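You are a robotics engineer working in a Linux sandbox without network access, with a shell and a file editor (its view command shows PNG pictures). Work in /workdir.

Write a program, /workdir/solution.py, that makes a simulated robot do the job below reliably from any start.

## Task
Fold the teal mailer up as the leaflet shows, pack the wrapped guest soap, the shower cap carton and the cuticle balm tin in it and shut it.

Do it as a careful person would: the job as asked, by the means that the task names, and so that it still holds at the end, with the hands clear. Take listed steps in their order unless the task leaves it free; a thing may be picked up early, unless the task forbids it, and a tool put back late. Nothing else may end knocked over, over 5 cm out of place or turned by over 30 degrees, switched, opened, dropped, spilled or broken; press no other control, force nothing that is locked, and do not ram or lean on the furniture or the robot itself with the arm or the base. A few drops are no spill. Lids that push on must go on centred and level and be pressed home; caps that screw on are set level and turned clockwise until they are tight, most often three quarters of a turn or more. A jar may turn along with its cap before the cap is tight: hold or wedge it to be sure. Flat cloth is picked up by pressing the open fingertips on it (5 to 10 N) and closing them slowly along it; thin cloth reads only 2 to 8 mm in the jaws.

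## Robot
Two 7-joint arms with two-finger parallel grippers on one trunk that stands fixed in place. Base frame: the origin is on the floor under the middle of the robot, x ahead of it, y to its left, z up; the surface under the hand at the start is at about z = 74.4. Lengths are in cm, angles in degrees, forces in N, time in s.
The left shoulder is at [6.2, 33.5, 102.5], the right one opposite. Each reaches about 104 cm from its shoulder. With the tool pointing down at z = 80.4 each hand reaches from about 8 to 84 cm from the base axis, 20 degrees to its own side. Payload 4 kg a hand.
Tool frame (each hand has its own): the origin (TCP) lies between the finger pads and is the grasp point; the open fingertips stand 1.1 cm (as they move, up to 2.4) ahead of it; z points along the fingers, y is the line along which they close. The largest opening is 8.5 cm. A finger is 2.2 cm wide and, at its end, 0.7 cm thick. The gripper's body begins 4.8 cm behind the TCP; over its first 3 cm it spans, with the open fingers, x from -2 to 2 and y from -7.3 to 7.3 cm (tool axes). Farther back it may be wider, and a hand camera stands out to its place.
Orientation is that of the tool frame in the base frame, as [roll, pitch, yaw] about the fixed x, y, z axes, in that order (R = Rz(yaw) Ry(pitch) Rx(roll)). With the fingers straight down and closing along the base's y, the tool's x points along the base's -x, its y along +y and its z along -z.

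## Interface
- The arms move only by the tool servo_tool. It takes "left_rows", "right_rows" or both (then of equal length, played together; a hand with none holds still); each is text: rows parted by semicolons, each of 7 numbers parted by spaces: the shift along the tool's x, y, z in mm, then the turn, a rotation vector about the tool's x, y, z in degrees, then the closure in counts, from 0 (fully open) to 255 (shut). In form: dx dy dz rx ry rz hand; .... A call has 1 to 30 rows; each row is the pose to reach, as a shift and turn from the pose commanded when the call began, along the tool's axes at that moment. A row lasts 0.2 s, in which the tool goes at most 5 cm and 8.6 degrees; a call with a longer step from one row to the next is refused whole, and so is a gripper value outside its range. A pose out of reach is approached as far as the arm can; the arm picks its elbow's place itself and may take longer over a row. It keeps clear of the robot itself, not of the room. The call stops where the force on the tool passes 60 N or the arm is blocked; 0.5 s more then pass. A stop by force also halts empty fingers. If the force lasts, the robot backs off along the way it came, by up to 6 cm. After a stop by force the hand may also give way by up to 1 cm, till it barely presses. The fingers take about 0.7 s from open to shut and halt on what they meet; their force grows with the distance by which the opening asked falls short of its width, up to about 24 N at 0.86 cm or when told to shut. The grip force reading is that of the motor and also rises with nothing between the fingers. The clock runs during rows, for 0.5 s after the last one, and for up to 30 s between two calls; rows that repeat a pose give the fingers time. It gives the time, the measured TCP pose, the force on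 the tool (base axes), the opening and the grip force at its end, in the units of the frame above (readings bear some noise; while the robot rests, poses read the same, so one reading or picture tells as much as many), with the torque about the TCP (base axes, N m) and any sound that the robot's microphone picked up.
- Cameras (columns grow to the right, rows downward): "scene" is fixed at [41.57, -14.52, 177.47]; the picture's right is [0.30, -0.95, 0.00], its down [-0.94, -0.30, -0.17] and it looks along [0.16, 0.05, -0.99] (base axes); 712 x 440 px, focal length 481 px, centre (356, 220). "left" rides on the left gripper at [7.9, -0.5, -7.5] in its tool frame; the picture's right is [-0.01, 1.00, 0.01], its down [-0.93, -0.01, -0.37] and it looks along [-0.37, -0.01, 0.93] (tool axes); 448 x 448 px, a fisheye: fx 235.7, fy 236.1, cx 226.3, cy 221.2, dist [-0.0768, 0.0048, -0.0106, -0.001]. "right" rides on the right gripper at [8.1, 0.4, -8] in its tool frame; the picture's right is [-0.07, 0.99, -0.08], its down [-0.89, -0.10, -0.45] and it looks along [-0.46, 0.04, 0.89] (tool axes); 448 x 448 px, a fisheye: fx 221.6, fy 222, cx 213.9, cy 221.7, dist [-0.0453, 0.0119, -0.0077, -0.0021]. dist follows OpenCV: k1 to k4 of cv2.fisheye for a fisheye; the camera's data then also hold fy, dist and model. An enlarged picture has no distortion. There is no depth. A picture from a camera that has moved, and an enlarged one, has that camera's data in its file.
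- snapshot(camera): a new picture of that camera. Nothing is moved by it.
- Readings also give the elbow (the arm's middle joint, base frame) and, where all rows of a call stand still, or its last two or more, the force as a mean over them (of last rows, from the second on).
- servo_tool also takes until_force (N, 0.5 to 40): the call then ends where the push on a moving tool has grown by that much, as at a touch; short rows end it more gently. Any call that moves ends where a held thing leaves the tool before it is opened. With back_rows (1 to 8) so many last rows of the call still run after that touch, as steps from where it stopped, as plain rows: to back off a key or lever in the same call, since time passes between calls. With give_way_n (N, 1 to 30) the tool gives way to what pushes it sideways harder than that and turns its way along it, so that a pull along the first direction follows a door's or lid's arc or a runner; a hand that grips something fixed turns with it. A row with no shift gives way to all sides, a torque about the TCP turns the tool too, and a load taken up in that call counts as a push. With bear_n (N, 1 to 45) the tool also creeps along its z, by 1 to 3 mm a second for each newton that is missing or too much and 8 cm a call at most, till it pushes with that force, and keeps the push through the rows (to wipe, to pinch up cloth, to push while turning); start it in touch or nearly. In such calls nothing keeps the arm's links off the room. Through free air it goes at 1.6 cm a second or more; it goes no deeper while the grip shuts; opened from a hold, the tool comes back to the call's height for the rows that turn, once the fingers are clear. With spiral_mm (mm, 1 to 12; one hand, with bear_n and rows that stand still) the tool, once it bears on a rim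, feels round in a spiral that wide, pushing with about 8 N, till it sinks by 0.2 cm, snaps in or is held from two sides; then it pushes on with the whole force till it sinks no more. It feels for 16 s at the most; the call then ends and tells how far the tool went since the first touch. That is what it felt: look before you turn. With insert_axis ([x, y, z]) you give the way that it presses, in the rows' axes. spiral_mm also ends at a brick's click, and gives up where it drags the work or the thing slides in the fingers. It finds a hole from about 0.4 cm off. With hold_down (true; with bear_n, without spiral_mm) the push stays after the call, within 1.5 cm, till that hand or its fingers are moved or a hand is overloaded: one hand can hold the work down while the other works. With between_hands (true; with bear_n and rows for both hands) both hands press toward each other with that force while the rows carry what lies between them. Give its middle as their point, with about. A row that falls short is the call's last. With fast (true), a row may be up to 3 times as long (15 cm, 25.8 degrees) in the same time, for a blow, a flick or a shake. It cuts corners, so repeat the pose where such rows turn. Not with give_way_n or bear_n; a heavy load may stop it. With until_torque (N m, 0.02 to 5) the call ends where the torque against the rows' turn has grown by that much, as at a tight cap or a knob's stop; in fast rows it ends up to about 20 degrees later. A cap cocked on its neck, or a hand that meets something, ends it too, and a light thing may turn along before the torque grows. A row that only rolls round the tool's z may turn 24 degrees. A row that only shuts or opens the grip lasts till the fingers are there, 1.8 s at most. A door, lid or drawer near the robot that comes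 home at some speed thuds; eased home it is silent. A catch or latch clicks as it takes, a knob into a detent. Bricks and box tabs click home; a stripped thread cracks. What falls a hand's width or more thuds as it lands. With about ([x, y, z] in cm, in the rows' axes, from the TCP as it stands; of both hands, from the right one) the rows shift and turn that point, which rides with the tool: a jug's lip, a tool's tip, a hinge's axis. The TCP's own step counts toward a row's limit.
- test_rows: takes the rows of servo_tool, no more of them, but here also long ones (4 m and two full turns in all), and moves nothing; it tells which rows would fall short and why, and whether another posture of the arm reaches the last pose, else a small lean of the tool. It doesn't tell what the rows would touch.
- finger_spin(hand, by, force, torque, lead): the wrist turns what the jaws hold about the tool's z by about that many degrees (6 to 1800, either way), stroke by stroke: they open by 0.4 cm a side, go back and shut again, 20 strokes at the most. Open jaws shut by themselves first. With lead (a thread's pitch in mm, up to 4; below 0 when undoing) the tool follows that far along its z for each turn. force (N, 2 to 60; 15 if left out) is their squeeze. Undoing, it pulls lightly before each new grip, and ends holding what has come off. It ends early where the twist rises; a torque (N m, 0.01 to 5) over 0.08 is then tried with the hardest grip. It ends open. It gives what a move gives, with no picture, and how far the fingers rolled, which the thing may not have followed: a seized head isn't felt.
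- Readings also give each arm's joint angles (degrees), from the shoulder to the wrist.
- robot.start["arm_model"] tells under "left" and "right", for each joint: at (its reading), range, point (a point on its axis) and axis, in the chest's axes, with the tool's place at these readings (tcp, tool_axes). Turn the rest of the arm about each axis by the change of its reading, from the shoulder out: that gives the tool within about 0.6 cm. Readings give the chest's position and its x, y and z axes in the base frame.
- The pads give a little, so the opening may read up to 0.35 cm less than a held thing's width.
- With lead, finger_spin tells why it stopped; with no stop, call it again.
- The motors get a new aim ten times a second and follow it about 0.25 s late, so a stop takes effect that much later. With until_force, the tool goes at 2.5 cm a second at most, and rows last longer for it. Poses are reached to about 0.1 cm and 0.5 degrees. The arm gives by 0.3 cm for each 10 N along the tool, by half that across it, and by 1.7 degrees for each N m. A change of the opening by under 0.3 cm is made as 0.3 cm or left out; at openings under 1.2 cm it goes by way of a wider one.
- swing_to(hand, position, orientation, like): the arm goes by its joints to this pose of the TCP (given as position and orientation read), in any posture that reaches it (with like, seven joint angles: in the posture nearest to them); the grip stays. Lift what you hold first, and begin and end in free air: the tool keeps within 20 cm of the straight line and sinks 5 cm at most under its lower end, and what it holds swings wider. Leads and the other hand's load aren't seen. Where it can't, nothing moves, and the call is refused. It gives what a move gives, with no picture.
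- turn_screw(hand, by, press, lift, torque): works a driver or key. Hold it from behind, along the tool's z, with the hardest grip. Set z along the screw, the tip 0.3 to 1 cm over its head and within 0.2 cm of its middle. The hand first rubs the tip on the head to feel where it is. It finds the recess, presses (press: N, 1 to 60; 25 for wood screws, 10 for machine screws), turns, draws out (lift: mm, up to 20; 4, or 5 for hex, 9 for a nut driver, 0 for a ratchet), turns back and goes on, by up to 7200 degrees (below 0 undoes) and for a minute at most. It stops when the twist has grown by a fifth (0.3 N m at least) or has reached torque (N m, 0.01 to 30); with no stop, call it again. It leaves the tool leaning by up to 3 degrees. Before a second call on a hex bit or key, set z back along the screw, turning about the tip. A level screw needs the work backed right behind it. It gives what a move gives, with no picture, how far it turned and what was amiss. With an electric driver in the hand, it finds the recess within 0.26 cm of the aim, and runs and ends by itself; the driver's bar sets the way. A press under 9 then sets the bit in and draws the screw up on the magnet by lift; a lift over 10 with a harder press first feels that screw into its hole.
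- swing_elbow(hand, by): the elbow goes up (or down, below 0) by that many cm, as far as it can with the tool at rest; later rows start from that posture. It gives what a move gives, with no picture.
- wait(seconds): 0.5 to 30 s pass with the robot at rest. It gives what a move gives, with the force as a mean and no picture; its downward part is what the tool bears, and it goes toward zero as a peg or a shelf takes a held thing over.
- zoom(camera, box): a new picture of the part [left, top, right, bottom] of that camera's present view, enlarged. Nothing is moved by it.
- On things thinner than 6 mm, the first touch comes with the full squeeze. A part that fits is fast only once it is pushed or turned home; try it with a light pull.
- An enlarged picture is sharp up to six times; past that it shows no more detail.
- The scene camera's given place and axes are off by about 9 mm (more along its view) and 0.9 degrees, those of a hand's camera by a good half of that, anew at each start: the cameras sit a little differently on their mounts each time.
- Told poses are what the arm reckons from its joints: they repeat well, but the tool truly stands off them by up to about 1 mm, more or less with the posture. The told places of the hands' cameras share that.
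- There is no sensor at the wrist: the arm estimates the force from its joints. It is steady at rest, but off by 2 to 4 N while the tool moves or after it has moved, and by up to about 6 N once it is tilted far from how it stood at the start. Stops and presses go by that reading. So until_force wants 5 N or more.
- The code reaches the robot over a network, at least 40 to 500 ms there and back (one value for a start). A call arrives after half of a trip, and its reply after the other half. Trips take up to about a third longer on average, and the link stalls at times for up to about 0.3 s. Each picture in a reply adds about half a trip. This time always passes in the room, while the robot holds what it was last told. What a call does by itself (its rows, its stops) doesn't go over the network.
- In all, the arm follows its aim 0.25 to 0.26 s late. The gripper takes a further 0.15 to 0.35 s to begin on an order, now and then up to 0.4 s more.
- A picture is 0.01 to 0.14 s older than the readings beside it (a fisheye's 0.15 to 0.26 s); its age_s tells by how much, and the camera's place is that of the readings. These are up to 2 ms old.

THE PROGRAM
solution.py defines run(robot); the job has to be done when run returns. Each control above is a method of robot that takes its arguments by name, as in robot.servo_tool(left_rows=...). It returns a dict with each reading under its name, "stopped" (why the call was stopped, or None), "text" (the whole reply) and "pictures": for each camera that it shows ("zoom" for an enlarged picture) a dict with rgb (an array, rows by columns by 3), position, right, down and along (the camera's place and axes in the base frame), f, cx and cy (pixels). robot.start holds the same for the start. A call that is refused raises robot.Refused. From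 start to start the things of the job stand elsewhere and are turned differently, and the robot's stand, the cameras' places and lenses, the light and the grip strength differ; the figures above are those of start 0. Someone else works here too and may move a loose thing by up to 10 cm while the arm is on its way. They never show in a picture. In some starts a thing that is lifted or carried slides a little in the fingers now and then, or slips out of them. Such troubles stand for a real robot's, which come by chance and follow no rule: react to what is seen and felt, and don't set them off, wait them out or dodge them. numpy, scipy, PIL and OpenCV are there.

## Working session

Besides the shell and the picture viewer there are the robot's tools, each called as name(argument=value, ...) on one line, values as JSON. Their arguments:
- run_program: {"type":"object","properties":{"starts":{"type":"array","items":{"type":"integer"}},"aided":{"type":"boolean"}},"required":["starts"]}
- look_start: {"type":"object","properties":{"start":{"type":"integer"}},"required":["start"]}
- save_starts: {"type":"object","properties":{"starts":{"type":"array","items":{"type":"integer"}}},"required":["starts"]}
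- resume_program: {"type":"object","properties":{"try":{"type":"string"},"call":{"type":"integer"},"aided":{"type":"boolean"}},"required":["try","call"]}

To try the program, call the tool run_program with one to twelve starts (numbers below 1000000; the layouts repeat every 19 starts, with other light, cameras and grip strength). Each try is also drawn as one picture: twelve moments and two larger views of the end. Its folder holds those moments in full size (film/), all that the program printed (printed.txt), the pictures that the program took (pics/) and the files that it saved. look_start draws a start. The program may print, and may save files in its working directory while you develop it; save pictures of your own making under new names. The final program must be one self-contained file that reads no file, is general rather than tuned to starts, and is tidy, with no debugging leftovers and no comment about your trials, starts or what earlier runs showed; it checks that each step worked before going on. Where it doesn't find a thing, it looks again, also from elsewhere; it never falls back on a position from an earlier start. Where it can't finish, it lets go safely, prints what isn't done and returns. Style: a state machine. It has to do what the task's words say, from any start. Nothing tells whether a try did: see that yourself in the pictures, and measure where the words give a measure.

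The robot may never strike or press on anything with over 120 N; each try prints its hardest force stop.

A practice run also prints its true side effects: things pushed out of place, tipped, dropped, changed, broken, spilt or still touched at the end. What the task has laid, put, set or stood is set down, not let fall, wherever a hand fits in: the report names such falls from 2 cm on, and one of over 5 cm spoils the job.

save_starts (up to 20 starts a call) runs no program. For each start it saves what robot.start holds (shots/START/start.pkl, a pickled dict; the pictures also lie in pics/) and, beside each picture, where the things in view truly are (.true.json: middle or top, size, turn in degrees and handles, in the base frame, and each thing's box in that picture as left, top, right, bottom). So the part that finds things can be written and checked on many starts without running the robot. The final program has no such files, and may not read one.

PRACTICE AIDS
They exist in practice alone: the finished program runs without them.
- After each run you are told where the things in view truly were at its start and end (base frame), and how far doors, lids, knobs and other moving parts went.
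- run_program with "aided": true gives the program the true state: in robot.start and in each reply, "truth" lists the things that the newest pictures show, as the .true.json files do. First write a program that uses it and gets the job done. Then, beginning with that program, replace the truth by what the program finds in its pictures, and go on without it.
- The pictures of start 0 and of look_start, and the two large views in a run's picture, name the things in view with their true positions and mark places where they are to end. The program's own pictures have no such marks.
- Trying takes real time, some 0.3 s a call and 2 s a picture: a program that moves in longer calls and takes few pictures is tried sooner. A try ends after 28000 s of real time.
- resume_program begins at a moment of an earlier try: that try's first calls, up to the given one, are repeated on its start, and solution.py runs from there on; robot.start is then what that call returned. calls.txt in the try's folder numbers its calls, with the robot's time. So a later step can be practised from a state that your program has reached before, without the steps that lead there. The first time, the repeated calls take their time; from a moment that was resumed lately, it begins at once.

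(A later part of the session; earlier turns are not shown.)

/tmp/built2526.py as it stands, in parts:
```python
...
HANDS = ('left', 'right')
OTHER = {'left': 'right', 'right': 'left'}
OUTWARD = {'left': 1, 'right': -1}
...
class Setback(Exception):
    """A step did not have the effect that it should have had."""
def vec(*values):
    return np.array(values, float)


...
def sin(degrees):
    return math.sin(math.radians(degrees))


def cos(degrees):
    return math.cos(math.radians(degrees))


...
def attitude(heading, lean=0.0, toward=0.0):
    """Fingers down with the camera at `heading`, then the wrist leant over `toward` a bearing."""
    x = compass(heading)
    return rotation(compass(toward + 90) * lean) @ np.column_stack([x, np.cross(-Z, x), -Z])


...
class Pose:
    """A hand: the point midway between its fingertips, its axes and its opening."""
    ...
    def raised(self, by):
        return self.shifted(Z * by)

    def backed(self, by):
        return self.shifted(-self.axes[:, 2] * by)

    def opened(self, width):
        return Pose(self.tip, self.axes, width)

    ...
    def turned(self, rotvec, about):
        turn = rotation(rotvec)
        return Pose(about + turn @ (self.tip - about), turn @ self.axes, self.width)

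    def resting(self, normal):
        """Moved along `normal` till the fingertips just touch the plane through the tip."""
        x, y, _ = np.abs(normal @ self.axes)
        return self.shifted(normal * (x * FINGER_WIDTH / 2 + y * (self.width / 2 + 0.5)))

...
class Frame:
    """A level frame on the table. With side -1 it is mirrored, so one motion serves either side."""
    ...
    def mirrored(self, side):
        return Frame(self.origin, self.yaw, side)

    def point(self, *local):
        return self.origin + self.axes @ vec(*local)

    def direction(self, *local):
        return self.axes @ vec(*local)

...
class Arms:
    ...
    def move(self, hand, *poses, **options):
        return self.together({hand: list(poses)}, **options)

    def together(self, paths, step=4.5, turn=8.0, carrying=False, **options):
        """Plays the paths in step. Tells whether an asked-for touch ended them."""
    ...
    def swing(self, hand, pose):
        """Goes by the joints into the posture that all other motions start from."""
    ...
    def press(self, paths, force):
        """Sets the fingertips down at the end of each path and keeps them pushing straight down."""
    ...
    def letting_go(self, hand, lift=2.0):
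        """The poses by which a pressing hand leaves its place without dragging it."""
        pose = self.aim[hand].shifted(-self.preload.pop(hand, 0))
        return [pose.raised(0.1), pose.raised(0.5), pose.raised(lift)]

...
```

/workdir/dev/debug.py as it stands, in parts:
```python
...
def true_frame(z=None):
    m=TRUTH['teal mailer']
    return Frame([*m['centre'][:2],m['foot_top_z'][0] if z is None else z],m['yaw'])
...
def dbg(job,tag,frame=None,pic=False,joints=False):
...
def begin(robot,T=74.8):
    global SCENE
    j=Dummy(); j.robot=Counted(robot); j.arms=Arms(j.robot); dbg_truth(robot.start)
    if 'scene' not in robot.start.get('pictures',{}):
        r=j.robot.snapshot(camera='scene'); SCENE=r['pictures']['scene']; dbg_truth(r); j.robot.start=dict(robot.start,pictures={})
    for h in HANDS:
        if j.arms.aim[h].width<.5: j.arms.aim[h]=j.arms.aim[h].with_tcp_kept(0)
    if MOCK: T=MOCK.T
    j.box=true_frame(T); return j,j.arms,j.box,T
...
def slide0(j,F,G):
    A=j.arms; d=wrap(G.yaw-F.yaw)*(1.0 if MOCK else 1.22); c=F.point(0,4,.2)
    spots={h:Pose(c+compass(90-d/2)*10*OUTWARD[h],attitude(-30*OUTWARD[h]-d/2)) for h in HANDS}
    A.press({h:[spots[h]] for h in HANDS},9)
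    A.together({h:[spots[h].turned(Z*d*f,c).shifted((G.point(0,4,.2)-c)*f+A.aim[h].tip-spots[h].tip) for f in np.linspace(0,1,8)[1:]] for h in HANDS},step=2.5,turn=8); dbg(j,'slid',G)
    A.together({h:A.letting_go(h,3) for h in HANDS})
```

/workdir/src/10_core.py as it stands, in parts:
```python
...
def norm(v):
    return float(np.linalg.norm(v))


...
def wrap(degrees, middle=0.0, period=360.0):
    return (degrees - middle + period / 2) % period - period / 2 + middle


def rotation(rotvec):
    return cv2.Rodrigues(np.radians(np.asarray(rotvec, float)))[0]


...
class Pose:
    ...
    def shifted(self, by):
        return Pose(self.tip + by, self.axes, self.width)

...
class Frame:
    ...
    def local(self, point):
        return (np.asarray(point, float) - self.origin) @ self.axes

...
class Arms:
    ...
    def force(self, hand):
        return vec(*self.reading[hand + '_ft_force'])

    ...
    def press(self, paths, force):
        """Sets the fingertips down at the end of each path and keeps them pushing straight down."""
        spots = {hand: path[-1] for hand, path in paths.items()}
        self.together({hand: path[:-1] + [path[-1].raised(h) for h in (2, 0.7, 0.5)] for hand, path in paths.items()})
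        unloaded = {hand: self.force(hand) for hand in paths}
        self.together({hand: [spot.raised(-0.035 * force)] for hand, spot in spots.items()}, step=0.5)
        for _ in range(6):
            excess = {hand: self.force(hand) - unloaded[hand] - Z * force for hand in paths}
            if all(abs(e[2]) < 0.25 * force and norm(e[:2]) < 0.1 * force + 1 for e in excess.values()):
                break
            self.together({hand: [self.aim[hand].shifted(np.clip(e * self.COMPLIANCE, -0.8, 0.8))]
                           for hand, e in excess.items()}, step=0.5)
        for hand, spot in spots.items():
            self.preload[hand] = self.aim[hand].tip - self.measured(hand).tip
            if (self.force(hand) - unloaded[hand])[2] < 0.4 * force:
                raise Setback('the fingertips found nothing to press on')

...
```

```bash
cd /workdir && dev/L
```

```text
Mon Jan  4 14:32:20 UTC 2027
slid #7 t=23 |l[-8.1 9.4 0.1] F[ 3 3 10] w0.0 |r[ 8.7 -1.3 0.2] F[-3 -3 8] w0.0 |M[0.8 0.5 0.1] -9 0
hold #12 t=34 |l[1.3 3.9 0.9] F[ 4 0 26] w7.4[-27 77 -66 99 40 33 59] |r[ 2.4 -9.2 3.2] F[ 1 1 -1] w6.0[ 15 42 -22 101 18 39 -53] |M[0. 0. 0.1] 0 0
in f4 dz-0.05 r4.90 #17 t=40 |l[1.3 3.9 0.8] F[ 5 0 26] w7.4 |r[ 2.3 -7.7 0.4] F[ 0 -2 4] w6.1 |M[0. 0. 0.1] 0 0
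12 #18 t=41 |l[1.3 3.9 0.8] F[ 5 0 25] w7.4 |r[ 2.4 -7.4 1.2] F[0 1 0] w6.0 |M[0. 0. 0.1] 0 0
in f6 dz-0.05 r4.66 #23 t=47 |l[1.3 3.9 0.8] F[ 4 0 25] w7.4 |r[ 2.3 -7.3 0.4] F[ 1 -2 4] w6.1 |M[0. 0. 0.1] 0 0
12 #24 t=48 |l[1.3 3.9 0.8] F[ 5 1 26] w7.4 |r[ 2.4 -7.2 1.2] F[ 1 1 -1] w6.0 |M[0. 0. 0.1] 0 0
in f8 dz-0.05 r4.28 #29 t=54 |l[1.3 3.9 0.8] F[ 5 1 25] w7.4 |r[ 2.3 -7. 0.4] F[ 1 -1 5] w6.1 |M[0. 0. 0.1] 0 0
12 #30 t=55 |l[1.3 3.9 0.8] F[ 5 0 25] w7.4 |r[ 2.4 -6.8 1.1] F[1 2 0] w6.0 |M[0. 0. 0.1] 0 0
in f6 dz-0.15 r4.89 #35 t=60 |l[1.3 3.9 0.8] F[ 4 1 25] w7.4 |r[ 2.3 -7.7 0.4] F[ 2 -4 6] w6.2 |M[0. 0. 0.1] 0 0
12 #36 t=62 |l[1.3 3.9 0.8] F[ 5 0 26] w7.4 |r[ 2.4 -7.4 1.2] F[0 1 0] w6.0 |M[0. 0. 0.1] 0 0
in f6 dz0.03 r4.59 #41 t=67 |l[1.3 3.9 0.8] F[ 5 0 26] w7.4 |r[ 2.3 -7.3 0.4] F[ 1 -1 2] w6.1 |M[0. 0. 0.1] 0 0
12 #42 t=68 |l[1.3 3.9 0.8] F[ 5 1 26] w7.4 |r[ 2.3 -7.1 1.2] F[ 1 1 -1] w6.0 |M[0. 0. 0.1] 0 0
in f6 dz-0.05 r4.61 #47 t=74 |l[1.3 3.9 0.8] F[ 5 1 25] w7.4 |r[ 2.3 -7.4 0.4] F[ 1 -2 4] w6.1 |M[0. 0. 0.1] 0 0
12 #48 t=75 |l[1.3 3.9 0.8] F[ 5 0 26] w7.4 |r[ 2.4 -7.1 1.2] F[ 2 0 -1] w6.0 |M[0. 0. 0.1] 0 0
30 #49 t=76 |l[1.3 3.9 0.8] F[ 4 0 25] w7.4 |r[ 2.4 -6.4 2.5] F[ 1 1 -1] w6.0 |M[0. 0. 0.1] 0 0
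80 #50 t=78 |l[1.3 3.9 0.8] F[ 5 1 26] w7.4 |r[ 2.4 -5.5 4.6] F[ 0 2 -1] w2.0 |M[0. 0. 0.1] 0 0
top140 #51 t=80 |l[1.3 3.9 0.9] F[ 5 1 26] w7.4 |r[ 2.4 -2.3 3. ] F[-1 2 -1] w0.0 |M[0. 0. 0.1] 0 0
free #52 t=83 |l[1.3 3.9 0.9] F[ 5 1 26] w7.3 |r[ 2.4 -8.2 3.7] F[ 1 3 -1] w0.0 |M[0. 0. 0.1] 0 0
top155 #53 t=85 |l[1.3 3.9 0.9] F[ 5 1 27] w7.3 |r[ 2.3 -1.8 2.1] F[ 0 3 -2] w0.0 |M[0. 0. 0.1] 0 0
free #54 t=87 |l[1.3 3.9 0.9] F[ 5 2 27] w7.3 |r[ 2.4 -8.5 3.4] F[0 3 0] w0.0 |M[0. 0. 0.1] 0 0
top165 #55 t=89 |l[1.3 3.9 0.9] F[ 5 1 27] w7.3 |r[ 2.3 -1.6 1.5] F[ 0 2 -2] w0.0 |M[0. 0. 0.1] 0 0
free #56 t=91 |l[1.2 3.9 0.9] F[ 5 1 27] w7.3 |r[ 2.3 -9. 2.9] F[-1 2 -2] w0.0 |M[0. 0. 0.1] 0 0
top180 #57 t=94 |l[1.2 3.9 0.9] F[ 5 1 26] w7.3 |r[ 2.3 -1.3 0.5] F[ 1 5 -1] w0.0 |M[0. 0. 0.1] 0 0
free #58 t=96 |l[1.2 3.9 0.9] F[ 5 1 27] w7.3 |r[ 2.3 -8.2 3.7] F[-1 4 0] w0.0 |M[0. 0. 0.1] 0 0
free #60 t=106 |l[1.2 3.9 0.9] F[ 5 1 26] w7.3 |r[ 2.3 -8.2 3.7] F[-1 4 0] w0.0 |M[-0. -0.1 0.1] 0 0
```

```bash
cd /workdir && cat > src/50_walls.py <<'E'


# ------------------------------------------------------------------- folding

def sweep(frame, hinge, flat, radius, angles, *posture):
    """Fingertip poses that push a panel up round its crease; `flat` is the way it lies unfolded."""
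    return [frame.pose(vec(*hinge) + radius * (flat * cos(a) + Z * sin(a)), *posture)
            .resting(frame.direction(*(flat * sin(a) - Z * cos(a)))) for a in angles]


def lift_front_wall(arms, box, lifter):
    """From below, where the wall's end hangs over the table's edge."""
    holder, frame = OTHER[lifter], box.mirrored(OUTWARD[lifter])
    posture = (55, 48, -125)
    arms.together({lifter: [frame.pose((5, -11, 4), 90, 20, -140)], holder: [frame.pose((1, 3, 4), 90, 25, 90, 7)]})
    arms.press({holder: [frame.pose((1, 3, CARD), 90, 25, 90, 7).resting(Z)]}, 22)
    arms.move(lifter, *[frame.pose(tip, *posture) for tip in ((6.5, -13, 1.0), (6.5, -13, 0.5))])
    dbg(JOB, 'over', frame, joints=True)  #D
    if arms.move(lifter, frame.pose((6.5, -13, -1.9), *posture), until_force=9):
        raise Setback('the table reaches farther out than it looked')
    under = [frame.pose((7.2, -5.4 - 5.8 * cos(a), 5.8 * sin(a) - 1.9), *posture) for a in (0, 0, 15, 30)]
    arms.move(lifter, *under, *sweep(frame, (7.2, -5.6, 0.1), -Y, 4.3, range(45, 106, 15), *posture), step=1)
    dbg(JOB, 'up', frame, joints=True)  #D
    arms.move(lifter, *sweep(frame, (7.2, -5.6, 0.1), -Y, 4.3, (85, 65, 45), *posture),
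              frame.pose((7, -12, 3), 75, 30, -135), frame.pose((6, -12, 9), 110))
    arms.move(holder, *arms.letting_go(holder, 8))
    dbg(JOB, 'free', frame)  #D


def crease_front_wall(arms, box, pusher):
    """Far past upright, so that it springs back to nearly upright. The other hand stays pressing."""
    holder, frame = OTHER[pusher], box.mirrored(OUTWARD[pusher])
    posture, hinge = (90, 50, -90), (2.4, -5.6, 0.2)
    arms.together({pusher: [frame.pose((2.4, -14, 7), *posture)], holder: [frame.pose((1, 3.5, 7), 90, 25, 90, 7)]})
    arms.press({holder: [frame.pose((1, 3.5, CARD), 90, 25, 90, 7).resting(Z)]}, 26)
    arms.move(pusher, frame.pose((2.4, -13, 1.5), *posture), *sweep(frame, hinge, -Y, 4.3, range(30, 151, 15), *posture), step=2)
    dbg(JOB, 'front over', frame)  #D
    arms.move(pusher, *sweep(frame, hinge, -Y, 4.3, range(130, 49, -20), *posture), frame.pose((2, -12, 6), *posture))
    dbg(JOB, 'free', frame)  #D


def pinch_front_wall(arms, frame, hand, along, heading, wall_angle, lean=0):
    """Takes the front wall by its faces and gives the pose that holds it."""
    def pose(height, width):
        upright = frame.pose((along, -5.6, height), heading, lean, heading + 180, width)
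        return upright.turned(frame.direction(1, 0, 0) * frame.side * (90 - wall_angle), frame.point(0, -5.6, 0.1))

    arms.move(hand, pose(9, 3.5), pose(7, 3.5), pose(2.6, 3.5), pose(2.6, 2), *[pose(2.6, 0)] * 4)
    return pose(2.6, 0)


def raise_back_wall(arms, box, front_hand, wall_angle):
    """One hand tips the blank up by its front wall so that the other can get under the lid."""
    back_hand, frame = OTHER[front_hand], box.mirrored(OUTWARD[front_hand])
    posture, hinge = (180, 58, 90), (0, 5.6, 0.2)
    grip = pinch_front_wall(arms, frame, front_hand, 0, 180, wall_angle)
    dbg(JOB, 'pinched', frame)  #D
    arms.move(back_hand, *arms.letting_go(back_hand, 4), frame.pose((0, 31, 4), *posture), frame.pose((0, 31, 1.5), *posture))
    tipped = [grip.turned(box.axes[:, 0] * a, box.point(0, -5.6, 0)).raised(a / 20) for a in range(0, 41, 5)]
    arms.move(front_hand, *tipped)
    arms.move(back_hand, frame.pose((0, 25, 1.5), *posture))
    dbg(JOB, 'tipped', frame, pic=True)  #D
    arms.move(front_hand, *tipped[::-1], grip, *[grip.opened(3.5)] * 4, grip.opened(3.5).backed(6),
              frame.pose((0, -2, 9), -90, 10, -90, 7))
    dbg(JOB, 'let go', frame)  #D
    arms.press({front_hand: [frame.pose((0, -1.3, CARD), -90, 25, -90, 7).resting(Z)]}, 30)
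    dbg(JOB, 'held', frame, joints=True)  #D
    spiral = ((19.4, 12), (19.4, 20), (19.3, 30), (19, 40), (18.2, 50), (16.5, 58), (13.5, 61), (10, 61), (7, 59))
    arms.move(back_hand, *[frame.pose((0, 5.6 + r * cos(a), r * sin(a)), 180, min(75, 55 + a / 2, 45 + 2 * r), 90)
                           for r, a in spiral], step=2)
    dbg(JOB, 'spiral', frame, pic=True, joints=True)  #D
    arms.move(back_hand, *sweep(frame, hinge, Y, 4.3, range(75, 151, 15), *posture), step=1.3)
    dbg(JOB, 'back over', frame, pic=True)  #D
    arms.move(back_hand, *sweep(frame, hinge, Y, 4.3, range(130, 69, -20), *posture), frame.pose((0, 16, 4), *posture))
    dbg(JOB, 'free', frame, pic=True)  #D
E
cat > src/20_mailer.py <<'E'


CARD = 0.2
E
sed -i 's/    global SCENE$/    global SCENE,JOB/; s/    j=Dummy(); /    j=JOB=Dummy(); /' dev/debug.py
cat > dev/e1.py <<'E'
def run(robot):
    j,A,F,T=begin(robot)
    for h in HANDS: A.swing(h,Pose((45,30*OUTWARD[h],T+25),attitude(-60*OUTWARD[h])))
    fr='right'
    slide0(j,F,Frame((34.2+8,8,T),-47))
    j.box=true_frame(T); lift_front_wall(A,j.box,fr)
    A.together({h:[Pose(j.box.point(0,4,10)+Y*10*OUTWARD[h],attitude(-30*OUTWARD[h]))] for h in HANDS})
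    slide0(j,true_frame(T),Frame((50,-3,T),0))
    A.together({h:[A.aim[h].raised(6)] for h in HANDS})
    j.box=true_frame(T); crease_front_wall(A,j.box,fr)
    raise_back_wall(A,j.box,fr,75)
E
dev/M e1.py quiet=1; dev/B e1.py
```

```text
slid |M[0.1 0.1 0.1] -2 0  >> l.pad0/bw:8 l.pad0/lbe:9 l.pad1/bw:8 l.pad1/lbe:10 r.pad0/base:9 r.pad0/row:6 r.pad1/base:9 r.pad1/row:1
over |M[-0. 0. 0.1] 0 0  >> l.pad0/base:14 l.pad0/lbe:3 l.pad1/base:14 l.pad1/lbe:4 r.pad0/base:3 r.pad0/row:0 r.pad1/base:4 WARN {'r:SHORT': 6.8, 'r:j4': 145.0}
up |M[0. 0. 0.5] -0 4 bw=5 fw=102  >> l.pad0/base:12 l.pad1/base:12 r.pad0/fw:4 WARN {'r:SHORT': 4.6, 'r:j4': 145.0}
free |M[0. 0. 0.1] -0 0 fw=49  >> l.pad0/base:12 l.pad1/base:12 r.pad0/fw:4 WARN {'r:j4': 143.6}
slid |M[-0.5 0.8 0.4] -3 4 bw=-11 fw=9 l=7  >> l.pad0/lid:12 l.pad1/lid:11 r.pad0/fw:15 r.pad1/base:2
front over |M[0. 0. 0.1] -0 0 fw=142 lfe=-2 rfe=-2  >> base/lfe:5 base/rfe:5 l.pad0/base:14 l.pad0/lid:5 l.pad1/base:14 l.pad1/lid:3 lfe/low:2 r.pad0/fw:8 r.pad1/fw:4 rfe/row:2
free |M[0. 0. 0.1] -0 0 fw=72  >> base/lfe:3 base/rfe:3 l.pad0/base:13 l.pad1/base:13 r.pad0/fw:4 r.pad1/fw:4
pinched |M[0. 0. 0.1] -0 0 fw=75  >> l.pad0/base:14 l.pad1/base:14 r.pad0/fw:26 r.pad1/fw:25
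tipped |M[ 0. -0.4 3.9] 0 19 bw=-7 fw=55 low=-2 l=-4 row=-2  >> l.pad0/base:10 l.pad1/base:10 r.pad0/fw:35 r.pad1/fw:39
let go |M[ 0. -0. 0.1] 0 0 bw=5 fw=72 l=5 tf=3  >> r.pad0/fw:34 r.pad1/fw:31
held |M[0. 0. 0.1] 0 0 bw=5 fw=72 l=6 tf=3  >> l.pad0/tf:0 r.pad0/base:17 r.pad1/base:17
spiral |M[0. 0.1 0.1] 0 0 bw=11 fw=72 l=103  >> l.pad0/lid:3 l.pad0/tf:2 r.pad0/base:17 r.pad1/base:17
back over |M[ 0. -0.6 0.1] 0 0 bw=39 fw=72 l=137 tf=-59  >> l.pad0/lid:3 l.pad1/lid:46 r.inlink0/tf:7 r.inlink1/tf:7 r.link0/tf:4 r.link1/tf:4 r.pad0/base:24 r.pad1/base:24 r.plug/tf:5
free |M[ 0. -0.6 0.1] 0 0 bw=15 fw=72 l=108 tf=48  >> l.pad1/lid:38 r.inlink0/tf:5 r.inlink1/tf:5 r.link0/tf:3 r.link1/tf:3 r.pad0/base:22 r.pad1/base:22 r.plug/tf:4
```

```bash
cd /workdir && cat > src/40_slide.py <<'E'


# ------------------------------------------------------------------- sliding

def edge_place(table):
    """Where the front wall's end hangs over the table's edge, and the hand that lifts it there."""
    lifter = 'left' if table.yaw < 0 else 'right'
    side = OUTWARD[lifter]
    across = np.interp(table.origin[0], (32, 44), (13, 4))
    return Frame(table.point(8, -side * across, 0), table.yaw - 90 - 45 * side), lifter


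def work_place(table, yaw, across=0.0):
    return Frame(vec(max(table.origin[0] + 12.5, 47), across, table.origin[2]), yaw)


def slide(arms, table, box, goal, pressable):
    """Slides the blank toward the goal with a fingertip of each hand, as far as one hold allows."""
    pivot = box.point(0, 4, 0)
    shift, twist = (goal.point(0, 4, 0) - pivot) * SLIDE_GAIN[0], wrap(goal.yaw - box.yaw) * SLIDE_GAIN[1]
    early, late = np.clip(np.linspace(0, 1.6, 9), 0, 1), np.clip(np.linspace(-0.3, 1, 9), 0, 1)
    shifts, twists = (late, early) if shift @ table.axes[:, 0] > 0 else (early, late)
    for most in (110, 80, 50, 25, 0):
        turn = float(np.clip(twist, -most, most))
        tracks = [np.array([pivot + shift * s + rotation(Z * turn * t) @ (box.point(u, v, CARD) - pivot)
                            for s, t in zip(shifts, twists)]) for u, v in pressable]
        tracks = [t for t in tracks if table.local(t)[:, 0].min() > 3 and 32 < t[:, 0].min() and t[:, 0].max() < 69]
        pairs = [(a, b) for a in tracks for b in tracks if norm(a[0] - b[0]) > 19 and (a - b)[:, 1].min() > 10
                 and all(norm(p[:2] - (6, 33.5 * s)) < 69 for t, s in ((a, 1), (b, -1)) for p in t)]
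        if pairs:
            break
    else:
        raise Setback('the blank offers no hold to slide it by')
    pair = max(pairs, key=lambda p: min((p[0] - p[1])[:, 1].min(), 24) - 0.2 * norm((p[0][0] + p[1][0]) / 2 - pivot))
    paths = {hand: [Pose(p, attitude(-25 * OUTWARD[hand] + turn * (t - 0.5))) for p, t in zip(track, twists)]
             for hand, track in zip(HANDS, pair)}
    arms.press({hand: [path[0].raised(9), path[0]] for hand, path in paths.items()}, 8)
    arms.together({hand: [pose.shifted(arms.aim[hand].tip - path[0].tip) for pose in path[1:]]
                   for hand, path in paths.items()}, step=2.5)
    arms.together({hand: arms.letting_go(hand, 10) for hand in HANDS})
    dbg(JOB, 'slid', goal)  #D
E
echo "SLIDE_GAIN = (1.04, 1.1)" >> src/20_mailer.py
python3 - <<'E'
s=open('/workdir/src/50_walls.py').read()
a=s.index("    arms.move(back_hand, *arms.letting_go(back_hand, 4)"); b=s.index("    dbg(JOB, 'back over'")
s=s[:a]+'''    arms.move(back_hand, *arms.letting_go(back_hand, 4), frame.pose((0, 31, 4), *posture), frame.pose((0, 31, 1.5), *posture))

    def tipped(angle, lift):
        return grip.turned(box.axes[:, 0] * (wall_angle - angle), box.point(0, -5.6, 0)).raised(lift)

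    arms.move(front_hand, tipped(65, 0.3), tipped(47, 0.5), tipped(28, 10))
    arms.move(back_hand, frame.pose((0, 10.8, 1.5), *posture))
    dbg(JOB, 'tipped', frame, pic=True)  #D
    leaning = tipped(45, 0)
    arms.move(front_hand, tipped(28, 3), tipped(36, 0.7), leaning, leaning, *[leaning.opened(w) for w in (1, 2, 3, 3, 3)],
              leaning.opened(3).backed(5), step=2, turn=5)
    dbg(JOB, 'let go', frame, pic=True)  #D
    down = [frame.pose((0, -5.6 + 4.3 * cos(a), CARD + 4.3 * sin(a)), -90, 25, -90, 7).resting(Z) for a in (45, 35, 25, 15, 8, 0)]
    arms.move(front_hand, frame.pose((0, -7, 8.5), -110, 25, -90, 7), down[0].backed(3), down[0])
    arms.move(front_hand, *down[1:-1], step=0.5)
    arms.settle({front_hand: down[-1]}, 30)
    dbg(JOB, 'held', frame, pic=True)  #D
    arms.move(back_hand, *sweep(frame, hinge, Y, 4.3, range(45, 151, 15), *posture), step=1.3)
'''+s[b:]
open('/workdir/src/50_walls.py','w').write(s)
s=open('/workdir/src/10_core.py').read()
s=s.replace('''        spots = {hand: path[-1] for hand, path in paths.items()}
''','').replace('''        unloaded = {hand: self.force(hand) for hand in paths}
''','''        self.settle({hand: path[-1] for hand, path in paths.items()}, force)

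    def settle(self, spots, force):
        """From just above its spot, each hand bears down with that force and without a sideways push."""
        unloaded = {hand: self.force(hand) for hand in spots}
''').replace("- Z * force for hand in paths}","- Z * force for hand in spots}")
open('/workdir/src/10_core.py','w').write(s)
E
cat >> dev/debug.py <<'E'
PRESS=[(u,v) for u in (-18,-13,-7,0,7,13,18) for v in (-2.5,2.5)]+[(u,v) for u in (-7,0,7) for v in (8.5,14,19,24)]
def goto(j,table,G,tol,atol):
    for _ in range(6):
        j.box=F=true_frame(table.origin[2])
        if norm(F.origin-G.origin)<tol and abs(wrap(F.yaw-G.yaw))<atol: return
        slide(j.arms,table,F,G,PRESS)
def true_table(T):
    e=MOCK.edge if MOCK else (34.2,-2.2)
    return Frame((e[0],0,T),e[1])
E
cat > dev/e1.py <<'E'
def run(robot):
    j,A,F,T=begin(robot); table=true_table(T)
    for h in HANDS: A.swing(h,Pose((45,30*OUTWARD[h],T+25),attitude(-60*OUTWARD[h])))
    G,fr=edge_place(table); goto(j,table,G,1.5,6)
    lift_front_wall(A,j.box,fr)
    goto(j,table,work_place(table,-90-90*OUTWARD[fr],0),3,10)
    crease_front_wall(A,j.box,fr)
    raise_back_wall(A,j.box,fr,74)
E
dev/M e1.py quiet=1,items=0 | grep -v ^slid; dev/B e1.py
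```

```text
over |M[-0. -0. 0.1] 0 0  >> r.pad0/base:12 r.pad1/base:12 WARN {'l:j4': 143.4}
up |M[0. 0. 0.5] 0 4 bw=5 fw=102  >> l.pad1/fw:4 r.pad0/base:12 r.pad1/base:12 WARN {'l:j4': 142.2}
free |M[0. 0. 0.1] 0 0 fw=49  >> l.pad1/fw:4 r.pad0/base:12 r.pad1/base:12
front over |M[0. 0. 0.1] 0 0 fw=143 lfe=-2 rfe=-2  >> base/lfe:5 base/rfe:5 l.pad0/fw:4 l.pad1/fw:4 r.pad0/base:13 r.pad1/base:13
free |M[0. 0. 0.1] 0 0 fw=72  >> base/lfe:3 base/rfe:3 l.pad0/fw:4 l.pad1/fw:4 r.pad0/base:13 r.pad1/base:13
pinched |M[0. 0. 0.1] 0 0 fw=74  >> l.pad0/fw:25 l.pad1/fw:26 r.pad0/base:13 r.pad1/base:13
tipped |M[ 0. -0.7 12.6] -0 27 bw=-6 fw=56 low=-1 l=-3 row=-1  >> l.pad0/fw:38 l.pad1/fw:38 r.pad0/base:10 r.pad1/base:10
let go |M[ 0. -0.7 2.7] -0 27 bw=2 fw=71 l=1  >> l.pad0/fw:37 l.pad1/fw:37 r.link1/lid:1
held |M[ 0. -0.1 0.1] 0 0 bw=36 fw=72 l=23  >> l.pad0/base:19 l.pad1/base:19 r.link1/lid:1
back over |M[ 0. -0.2 0.1] 0 0 bw=138 fw=72 l=-43  >> l.pad0/base:18 l.pad1/base:18 l.plug/lid:3 r.link1/lid:1 r.pad0/bw:14 r.pad1/bw:6
free |M[ 0. -0.1 0.1] 0 0 bw=67 fw=72 l=7  >> l.pad0/base:18 l.pad1/base:19 l.plug/lid:2 r.pad0/bw:10 r.pad1/bw:5
```

View /workdir/dev/v.png

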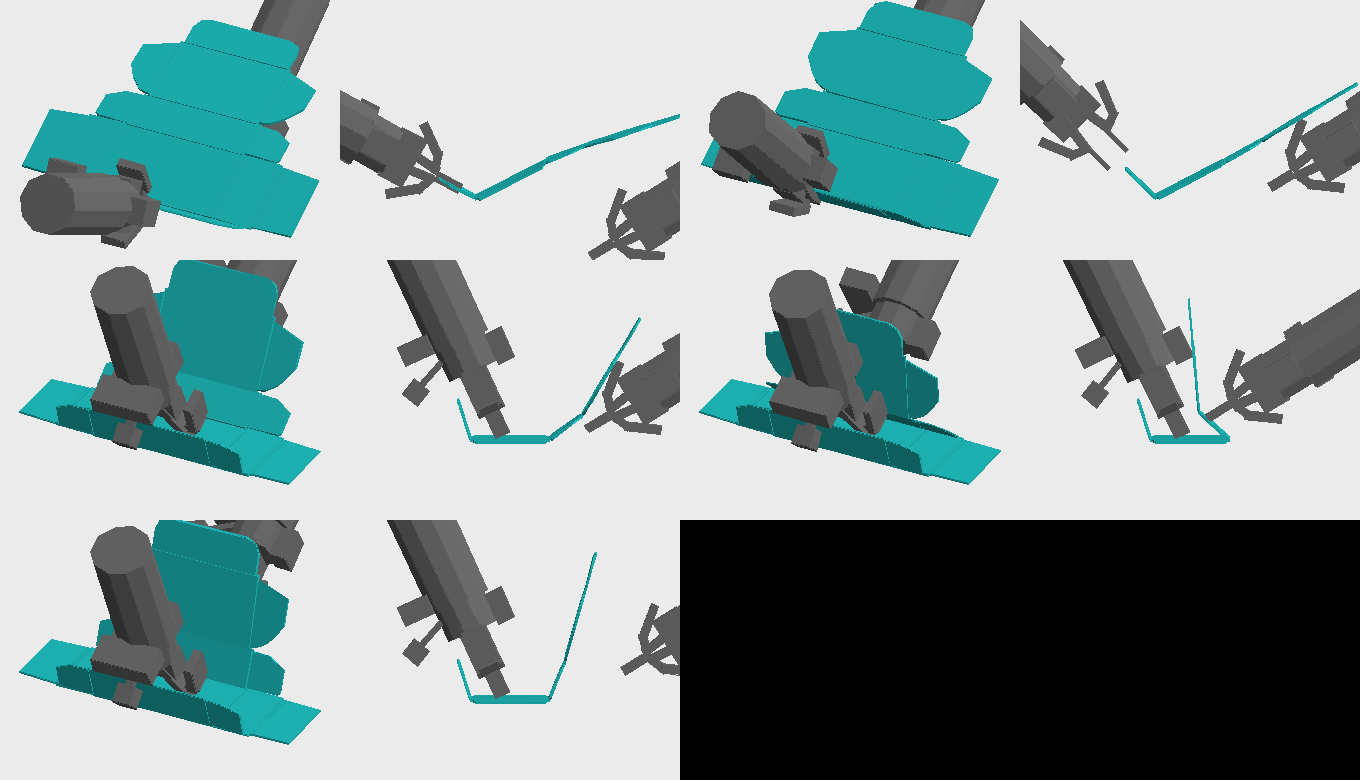

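```bash
cd /workdir && sed -i 's/range(30, 151, 15)/range(34, 155, 15)/; s/range(45, 151, 15)/range(45, 158, 16)/' src/50_walls.py && sed -i 's/table=true_table(T)/table=true_table(T); table=Frame(table.origin+X*.4,.01)/' dev/e1.py && dev/B e1.py
```

```text
(no output)
```

run_program(starts=[17], aided=true)

```text
start 17: the program ran to its end; ended at 112 s after 48 calls; force stops 0; side effects: guest box is still touched; guest box front is still touched; picture: runs/023_start17/film.png
truly, at the start (base frame, cm): teal mailer middle [51.9, 2.8, 74.9], turned -97.0 degrees; wrapped guest soap middle [64.2, -23.4, 75.7], turned -145.0 degrees; teal mailer inside top [52.3, 2.8, 75.0], turned -97.0 degrees; shower cap carton middle [40.5, -25.9, 75.7], turned -27.0 degrees; cuticle balm tin middle [47.4, 33.3, 75.6], turned -134.0 degrees; teal mailer right inner wall middle [49.7, -15.8, 74.9], turned to 0.0 degrees (shut 90.0, open 0.0); teal mailer right wall top middle [50.1, -12.7, 74.9], turned to 0.0 degrees (shut 90.0, open 0.0); teal mailer right outer wall middle [50.4, -9.6, 74.9], turned to -0.0 degrees (shut 90.0, open 0.0); teal mailer left front ear middle [45.1, 15.5, 74.9], turned to -0.0 degrees (shut 90.0, open 0.0); teal mailer right back ear middle [58.8, -9.9, 74.9], turned to 0.0 degrees (shut 90.0, open 0.0); teal mailer right front ear middle [42.3, -7.9, 74.9], turned to -0.0 degrees (shut 90.0, open 0.0); teal mailer left outer wall middle [53.4, 15.2, 74.9], turned to -0.0 degrees (shut 90.0, open 0.0); teal mailer left wall top middle [53.8, 18.3, 74.9], turned to 0.0 degrees (shut 90.0, open 0.0); teal mailer front wall middle [43.5, 3.8, 74.9], turned to 0.0 degrees (shut 90.0, open 0.0); teal mailer left inner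 wall middle [54.2, 21.4, 74.9], turned to 0.0 degrees (shut 90.0, open 0.0); teal mailer right lid wing middle [67.6, -10.1, 74.9], turned to 0.0 degrees (shut 90.0, open 0.0)
truly, at the end (base frame, cm): teal mailer middle [43.1, -5.4, 77.5], turned -40.0 degrees; wrapped guest soap middle [64.2, -23.4, 75.7], turned -145.0 degrees; teal mailer inside top [42.8, -5.7, 77.6], turned -40.0 degrees; shower cap carton middle [40.5, -25.9, 75.7], turned -27.0 degrees; cuticle balm tin middle [42.8, 37.1, 75.6], turned 164.0 degrees; teal mailer front wall middle [46.0, -2.0, 77.9], turned to -127.5 degrees (shut 90.0, open 0.0); teal mailer lid middle [45.3, -2.8, 74.9], turned to 59.1 degrees (shut 90.0, open 0.0); teal mailer tuck flap middle [50.4, 3.2, 75.8], turned to 19.3 degrees (shut 90.0, open 0.0); teal mailer left lid wing middle [37.1, 4.4, 74.9], turned to 0.1 degrees (shut 90.0, open 0.0); teal mailer back wall middle [40.8, -8.2, 77.4], turned to 146.2 degrees (shut 90.0, open 0.0); teal mailer left front ear middle [37.0, 5.6, 77.8], turned to 0.2 degrees (shut 90.0, open 0.0); teal mailer left outer wall middle [33.6, 2.7, 77.5], turned to -0.6 degrees (shut 90.0, open 0.0); teal mailer left back ear middle [31.4, -1.3, 77.1], turned to -22.0 degrees (shut 90.0, open 0.0); teal mailer left wall top middle [31.2, 4.7, 77.6], turned to -0.1 degrees (shut 90.0, open 0.0); teal mailer right lid wing middle [53.7, -9.8, 74.9], turned to 0.0 degrees (shut 90.0, open 0.0); teal mailer right front ear middle [55.1, -9.6, 77.8], turned to 1.8 degrees (shut 90.0, open 0.0)
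truly, parts that move: teal mailer right inner wall turns from 90 (shut) to 0 (open) degrees: 0 at the start, 0 to 0.1 on the way, 0 at the end; teal mailer right wall top turns from 90 (shut) to 0 (open) degrees: 0 at the start, 0 to 0.1 on the way, 0.1 at the end; teal mailer right outer wall turns from 90 (shut) to 0 (open) degrees: -0 at the start, -3.6 to 1.8 on the way, -0.4 at the end; teal mailer left front ear turns from 90 (shut) to 0 (open) degrees: -0 at the start, -10.6 to 3.4 on the way, 0.2 at the end; teal mailer right back ear turns from 90 (shut) to 0 (open) degrees: 0 at the start, 0 to 0 on the way, -0 at the end; teal mailer right front ear turns from 90 (shut) to 0 (open) degrees: -0 at the start, -10.6 to 4.7 on the way, 1.8 at the end; teal mailer left outer wall turns from 90 (shut) to 0 (open) degrees: -0 at the start, -0.9 to 0.9 on the way, -0.6 at the end; teal mailer left wall top turns from 90 (shut) to 0 (open) degrees: 0 at the start, -0.1 to 0 on the way, -0.1 at the end
```

```bash
cd /workdir && dev/L
```

```text
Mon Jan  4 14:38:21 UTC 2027
slid #7 t=23 |l[-7.8 8. 10.1] F[-1 0 0] w0.0 |r[18. -0.8 10.1] F[0 0 0] w0.0 |M[-0.5 -0.5 0.1] -0 0
over #12 t=31 |l[0.8 3. 0.5] F[ 3 -2 20] w7.4[ 0 49 -17 99 -11 47 -50] |r[ 6.4 -13. 0.5] F[1 3 0] w0.0[ 13 63 -37 145 8 -53 51] |M[0. 0. 0.1] 0 0
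up #14 t=37 |l[0.8 3. 0.5] F[ 3 -1 20] w7.4[ 0 49 -17 99 -11 47 -50] |r[ 7.1 -5.1 4.5] F[ 2 2 -1] w0.0[ 13 54 -41 131 4 -32 45] |M[0. 0. 0.1] 0 0 fw=105
  ! stopped in row 4 (left hand): the held thing left the tool; the commanded pose is now the measured one
free #17 t=44 |l[0.8 3. 8.6] F[ 1 0 -2] w7.1 |r[ 6.1 -12. 9.1] F[ 1 -1 -1] w0.0 |M[0. 0. 0.1] 0 0 fw=52
slid #23 t=56 |l[-1.5 23.6 10.1] F[-1 -1 -1] w0.0 |r[ 7.5 -2.3 10.3] F[-2 0 0] w0.0 |M[-2.1 1.2 0.1] -8 0 fw=51
front over #28 t=65 |l[0.9 3.5 0.5] F[ 4 0 25] w7.4 |r[ 2.5 -2.2 2.9] F[ 0 -5 7] w0.0 |M[0. 0. 0.1] 0 0 fw=145 lfe=-11 low=-1 rfe=-11
free #29 t=67 |l[0.9 3.5 0.5] F[ 4 1 25] w7.4 |r[ 2.1 -12. 6.1] F[-1 4 0] w0.0 |M[0. 0. 0.1] 0 0 fw=73 lfe=-1 low=-1 rfe=-1
pinched #30 t=72 |l[0.9 3.5 0.5] F[ 4 1 25] w7.4 |r[ 0.1 -6.3 2.6] F[1 0 0] w0.2 |M[0. 0. 0.1] 0 0 fw=74 lfe=-1 low=-1 rfe=-1
tipped #34 t=81 |l[-0.1 11.1 1.6] F[2 5 0] w0.0 |r[ 0.1 -7.6 12.3] F[-2 4 15] w0.2 |M[ 0.1 -5.9 5.7] 0 95 bw=96 fw=-70 lfe=-1 low=-1 l=10 rfe=-1 row=2 tf=45
let go #36 t=94 |l[ 0. 10.8 1.5] F[ 3 -1 -1] w0.0 |r[ 0.1 -10.7 6. ] F[-2 6 8] w3.2 |M[ 0. -9.1 3.6] -2 142 bw=142 fw=-140 lbe=-14 lfe=3 low=-1 l=10 rfe=5 row=-4 tf=20
held #44 t=105 |l[ 0.1 10.8 1.5] F[ 3 -1 -1] w0.0 |r[ 0.7 -0.9 1.5] F[ 4 2 39] w8.4 |M[ 1. -6.8 2.7] -32 155 bw=146 fw=-128 lbe=-22 l=59 rfe=2 tf=19
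back over #46 t=108 |l[0. 1.8 2.2] F[ 1 -1 -2] w0.0 |r[ 0.7 -0.9 1.5] F[ 5 2 38] w8.5 |M[ 1. -6.8 2.7] -32 155 bw=146 fw=-128 lbe=-22 l=59 rfe=2 tf=19
free #48 t=111 |l[-0. 16. 4.] F[ 2 -1 -2] w0.0 |r[ 0.7 -0.9 1.5] F[ 5 2 38] w8.5 |M[ 1. -6.8 2.7] -32 155 bw=146 fw=-128 lbe=-22 l=59 rfe=2 tf=19
```

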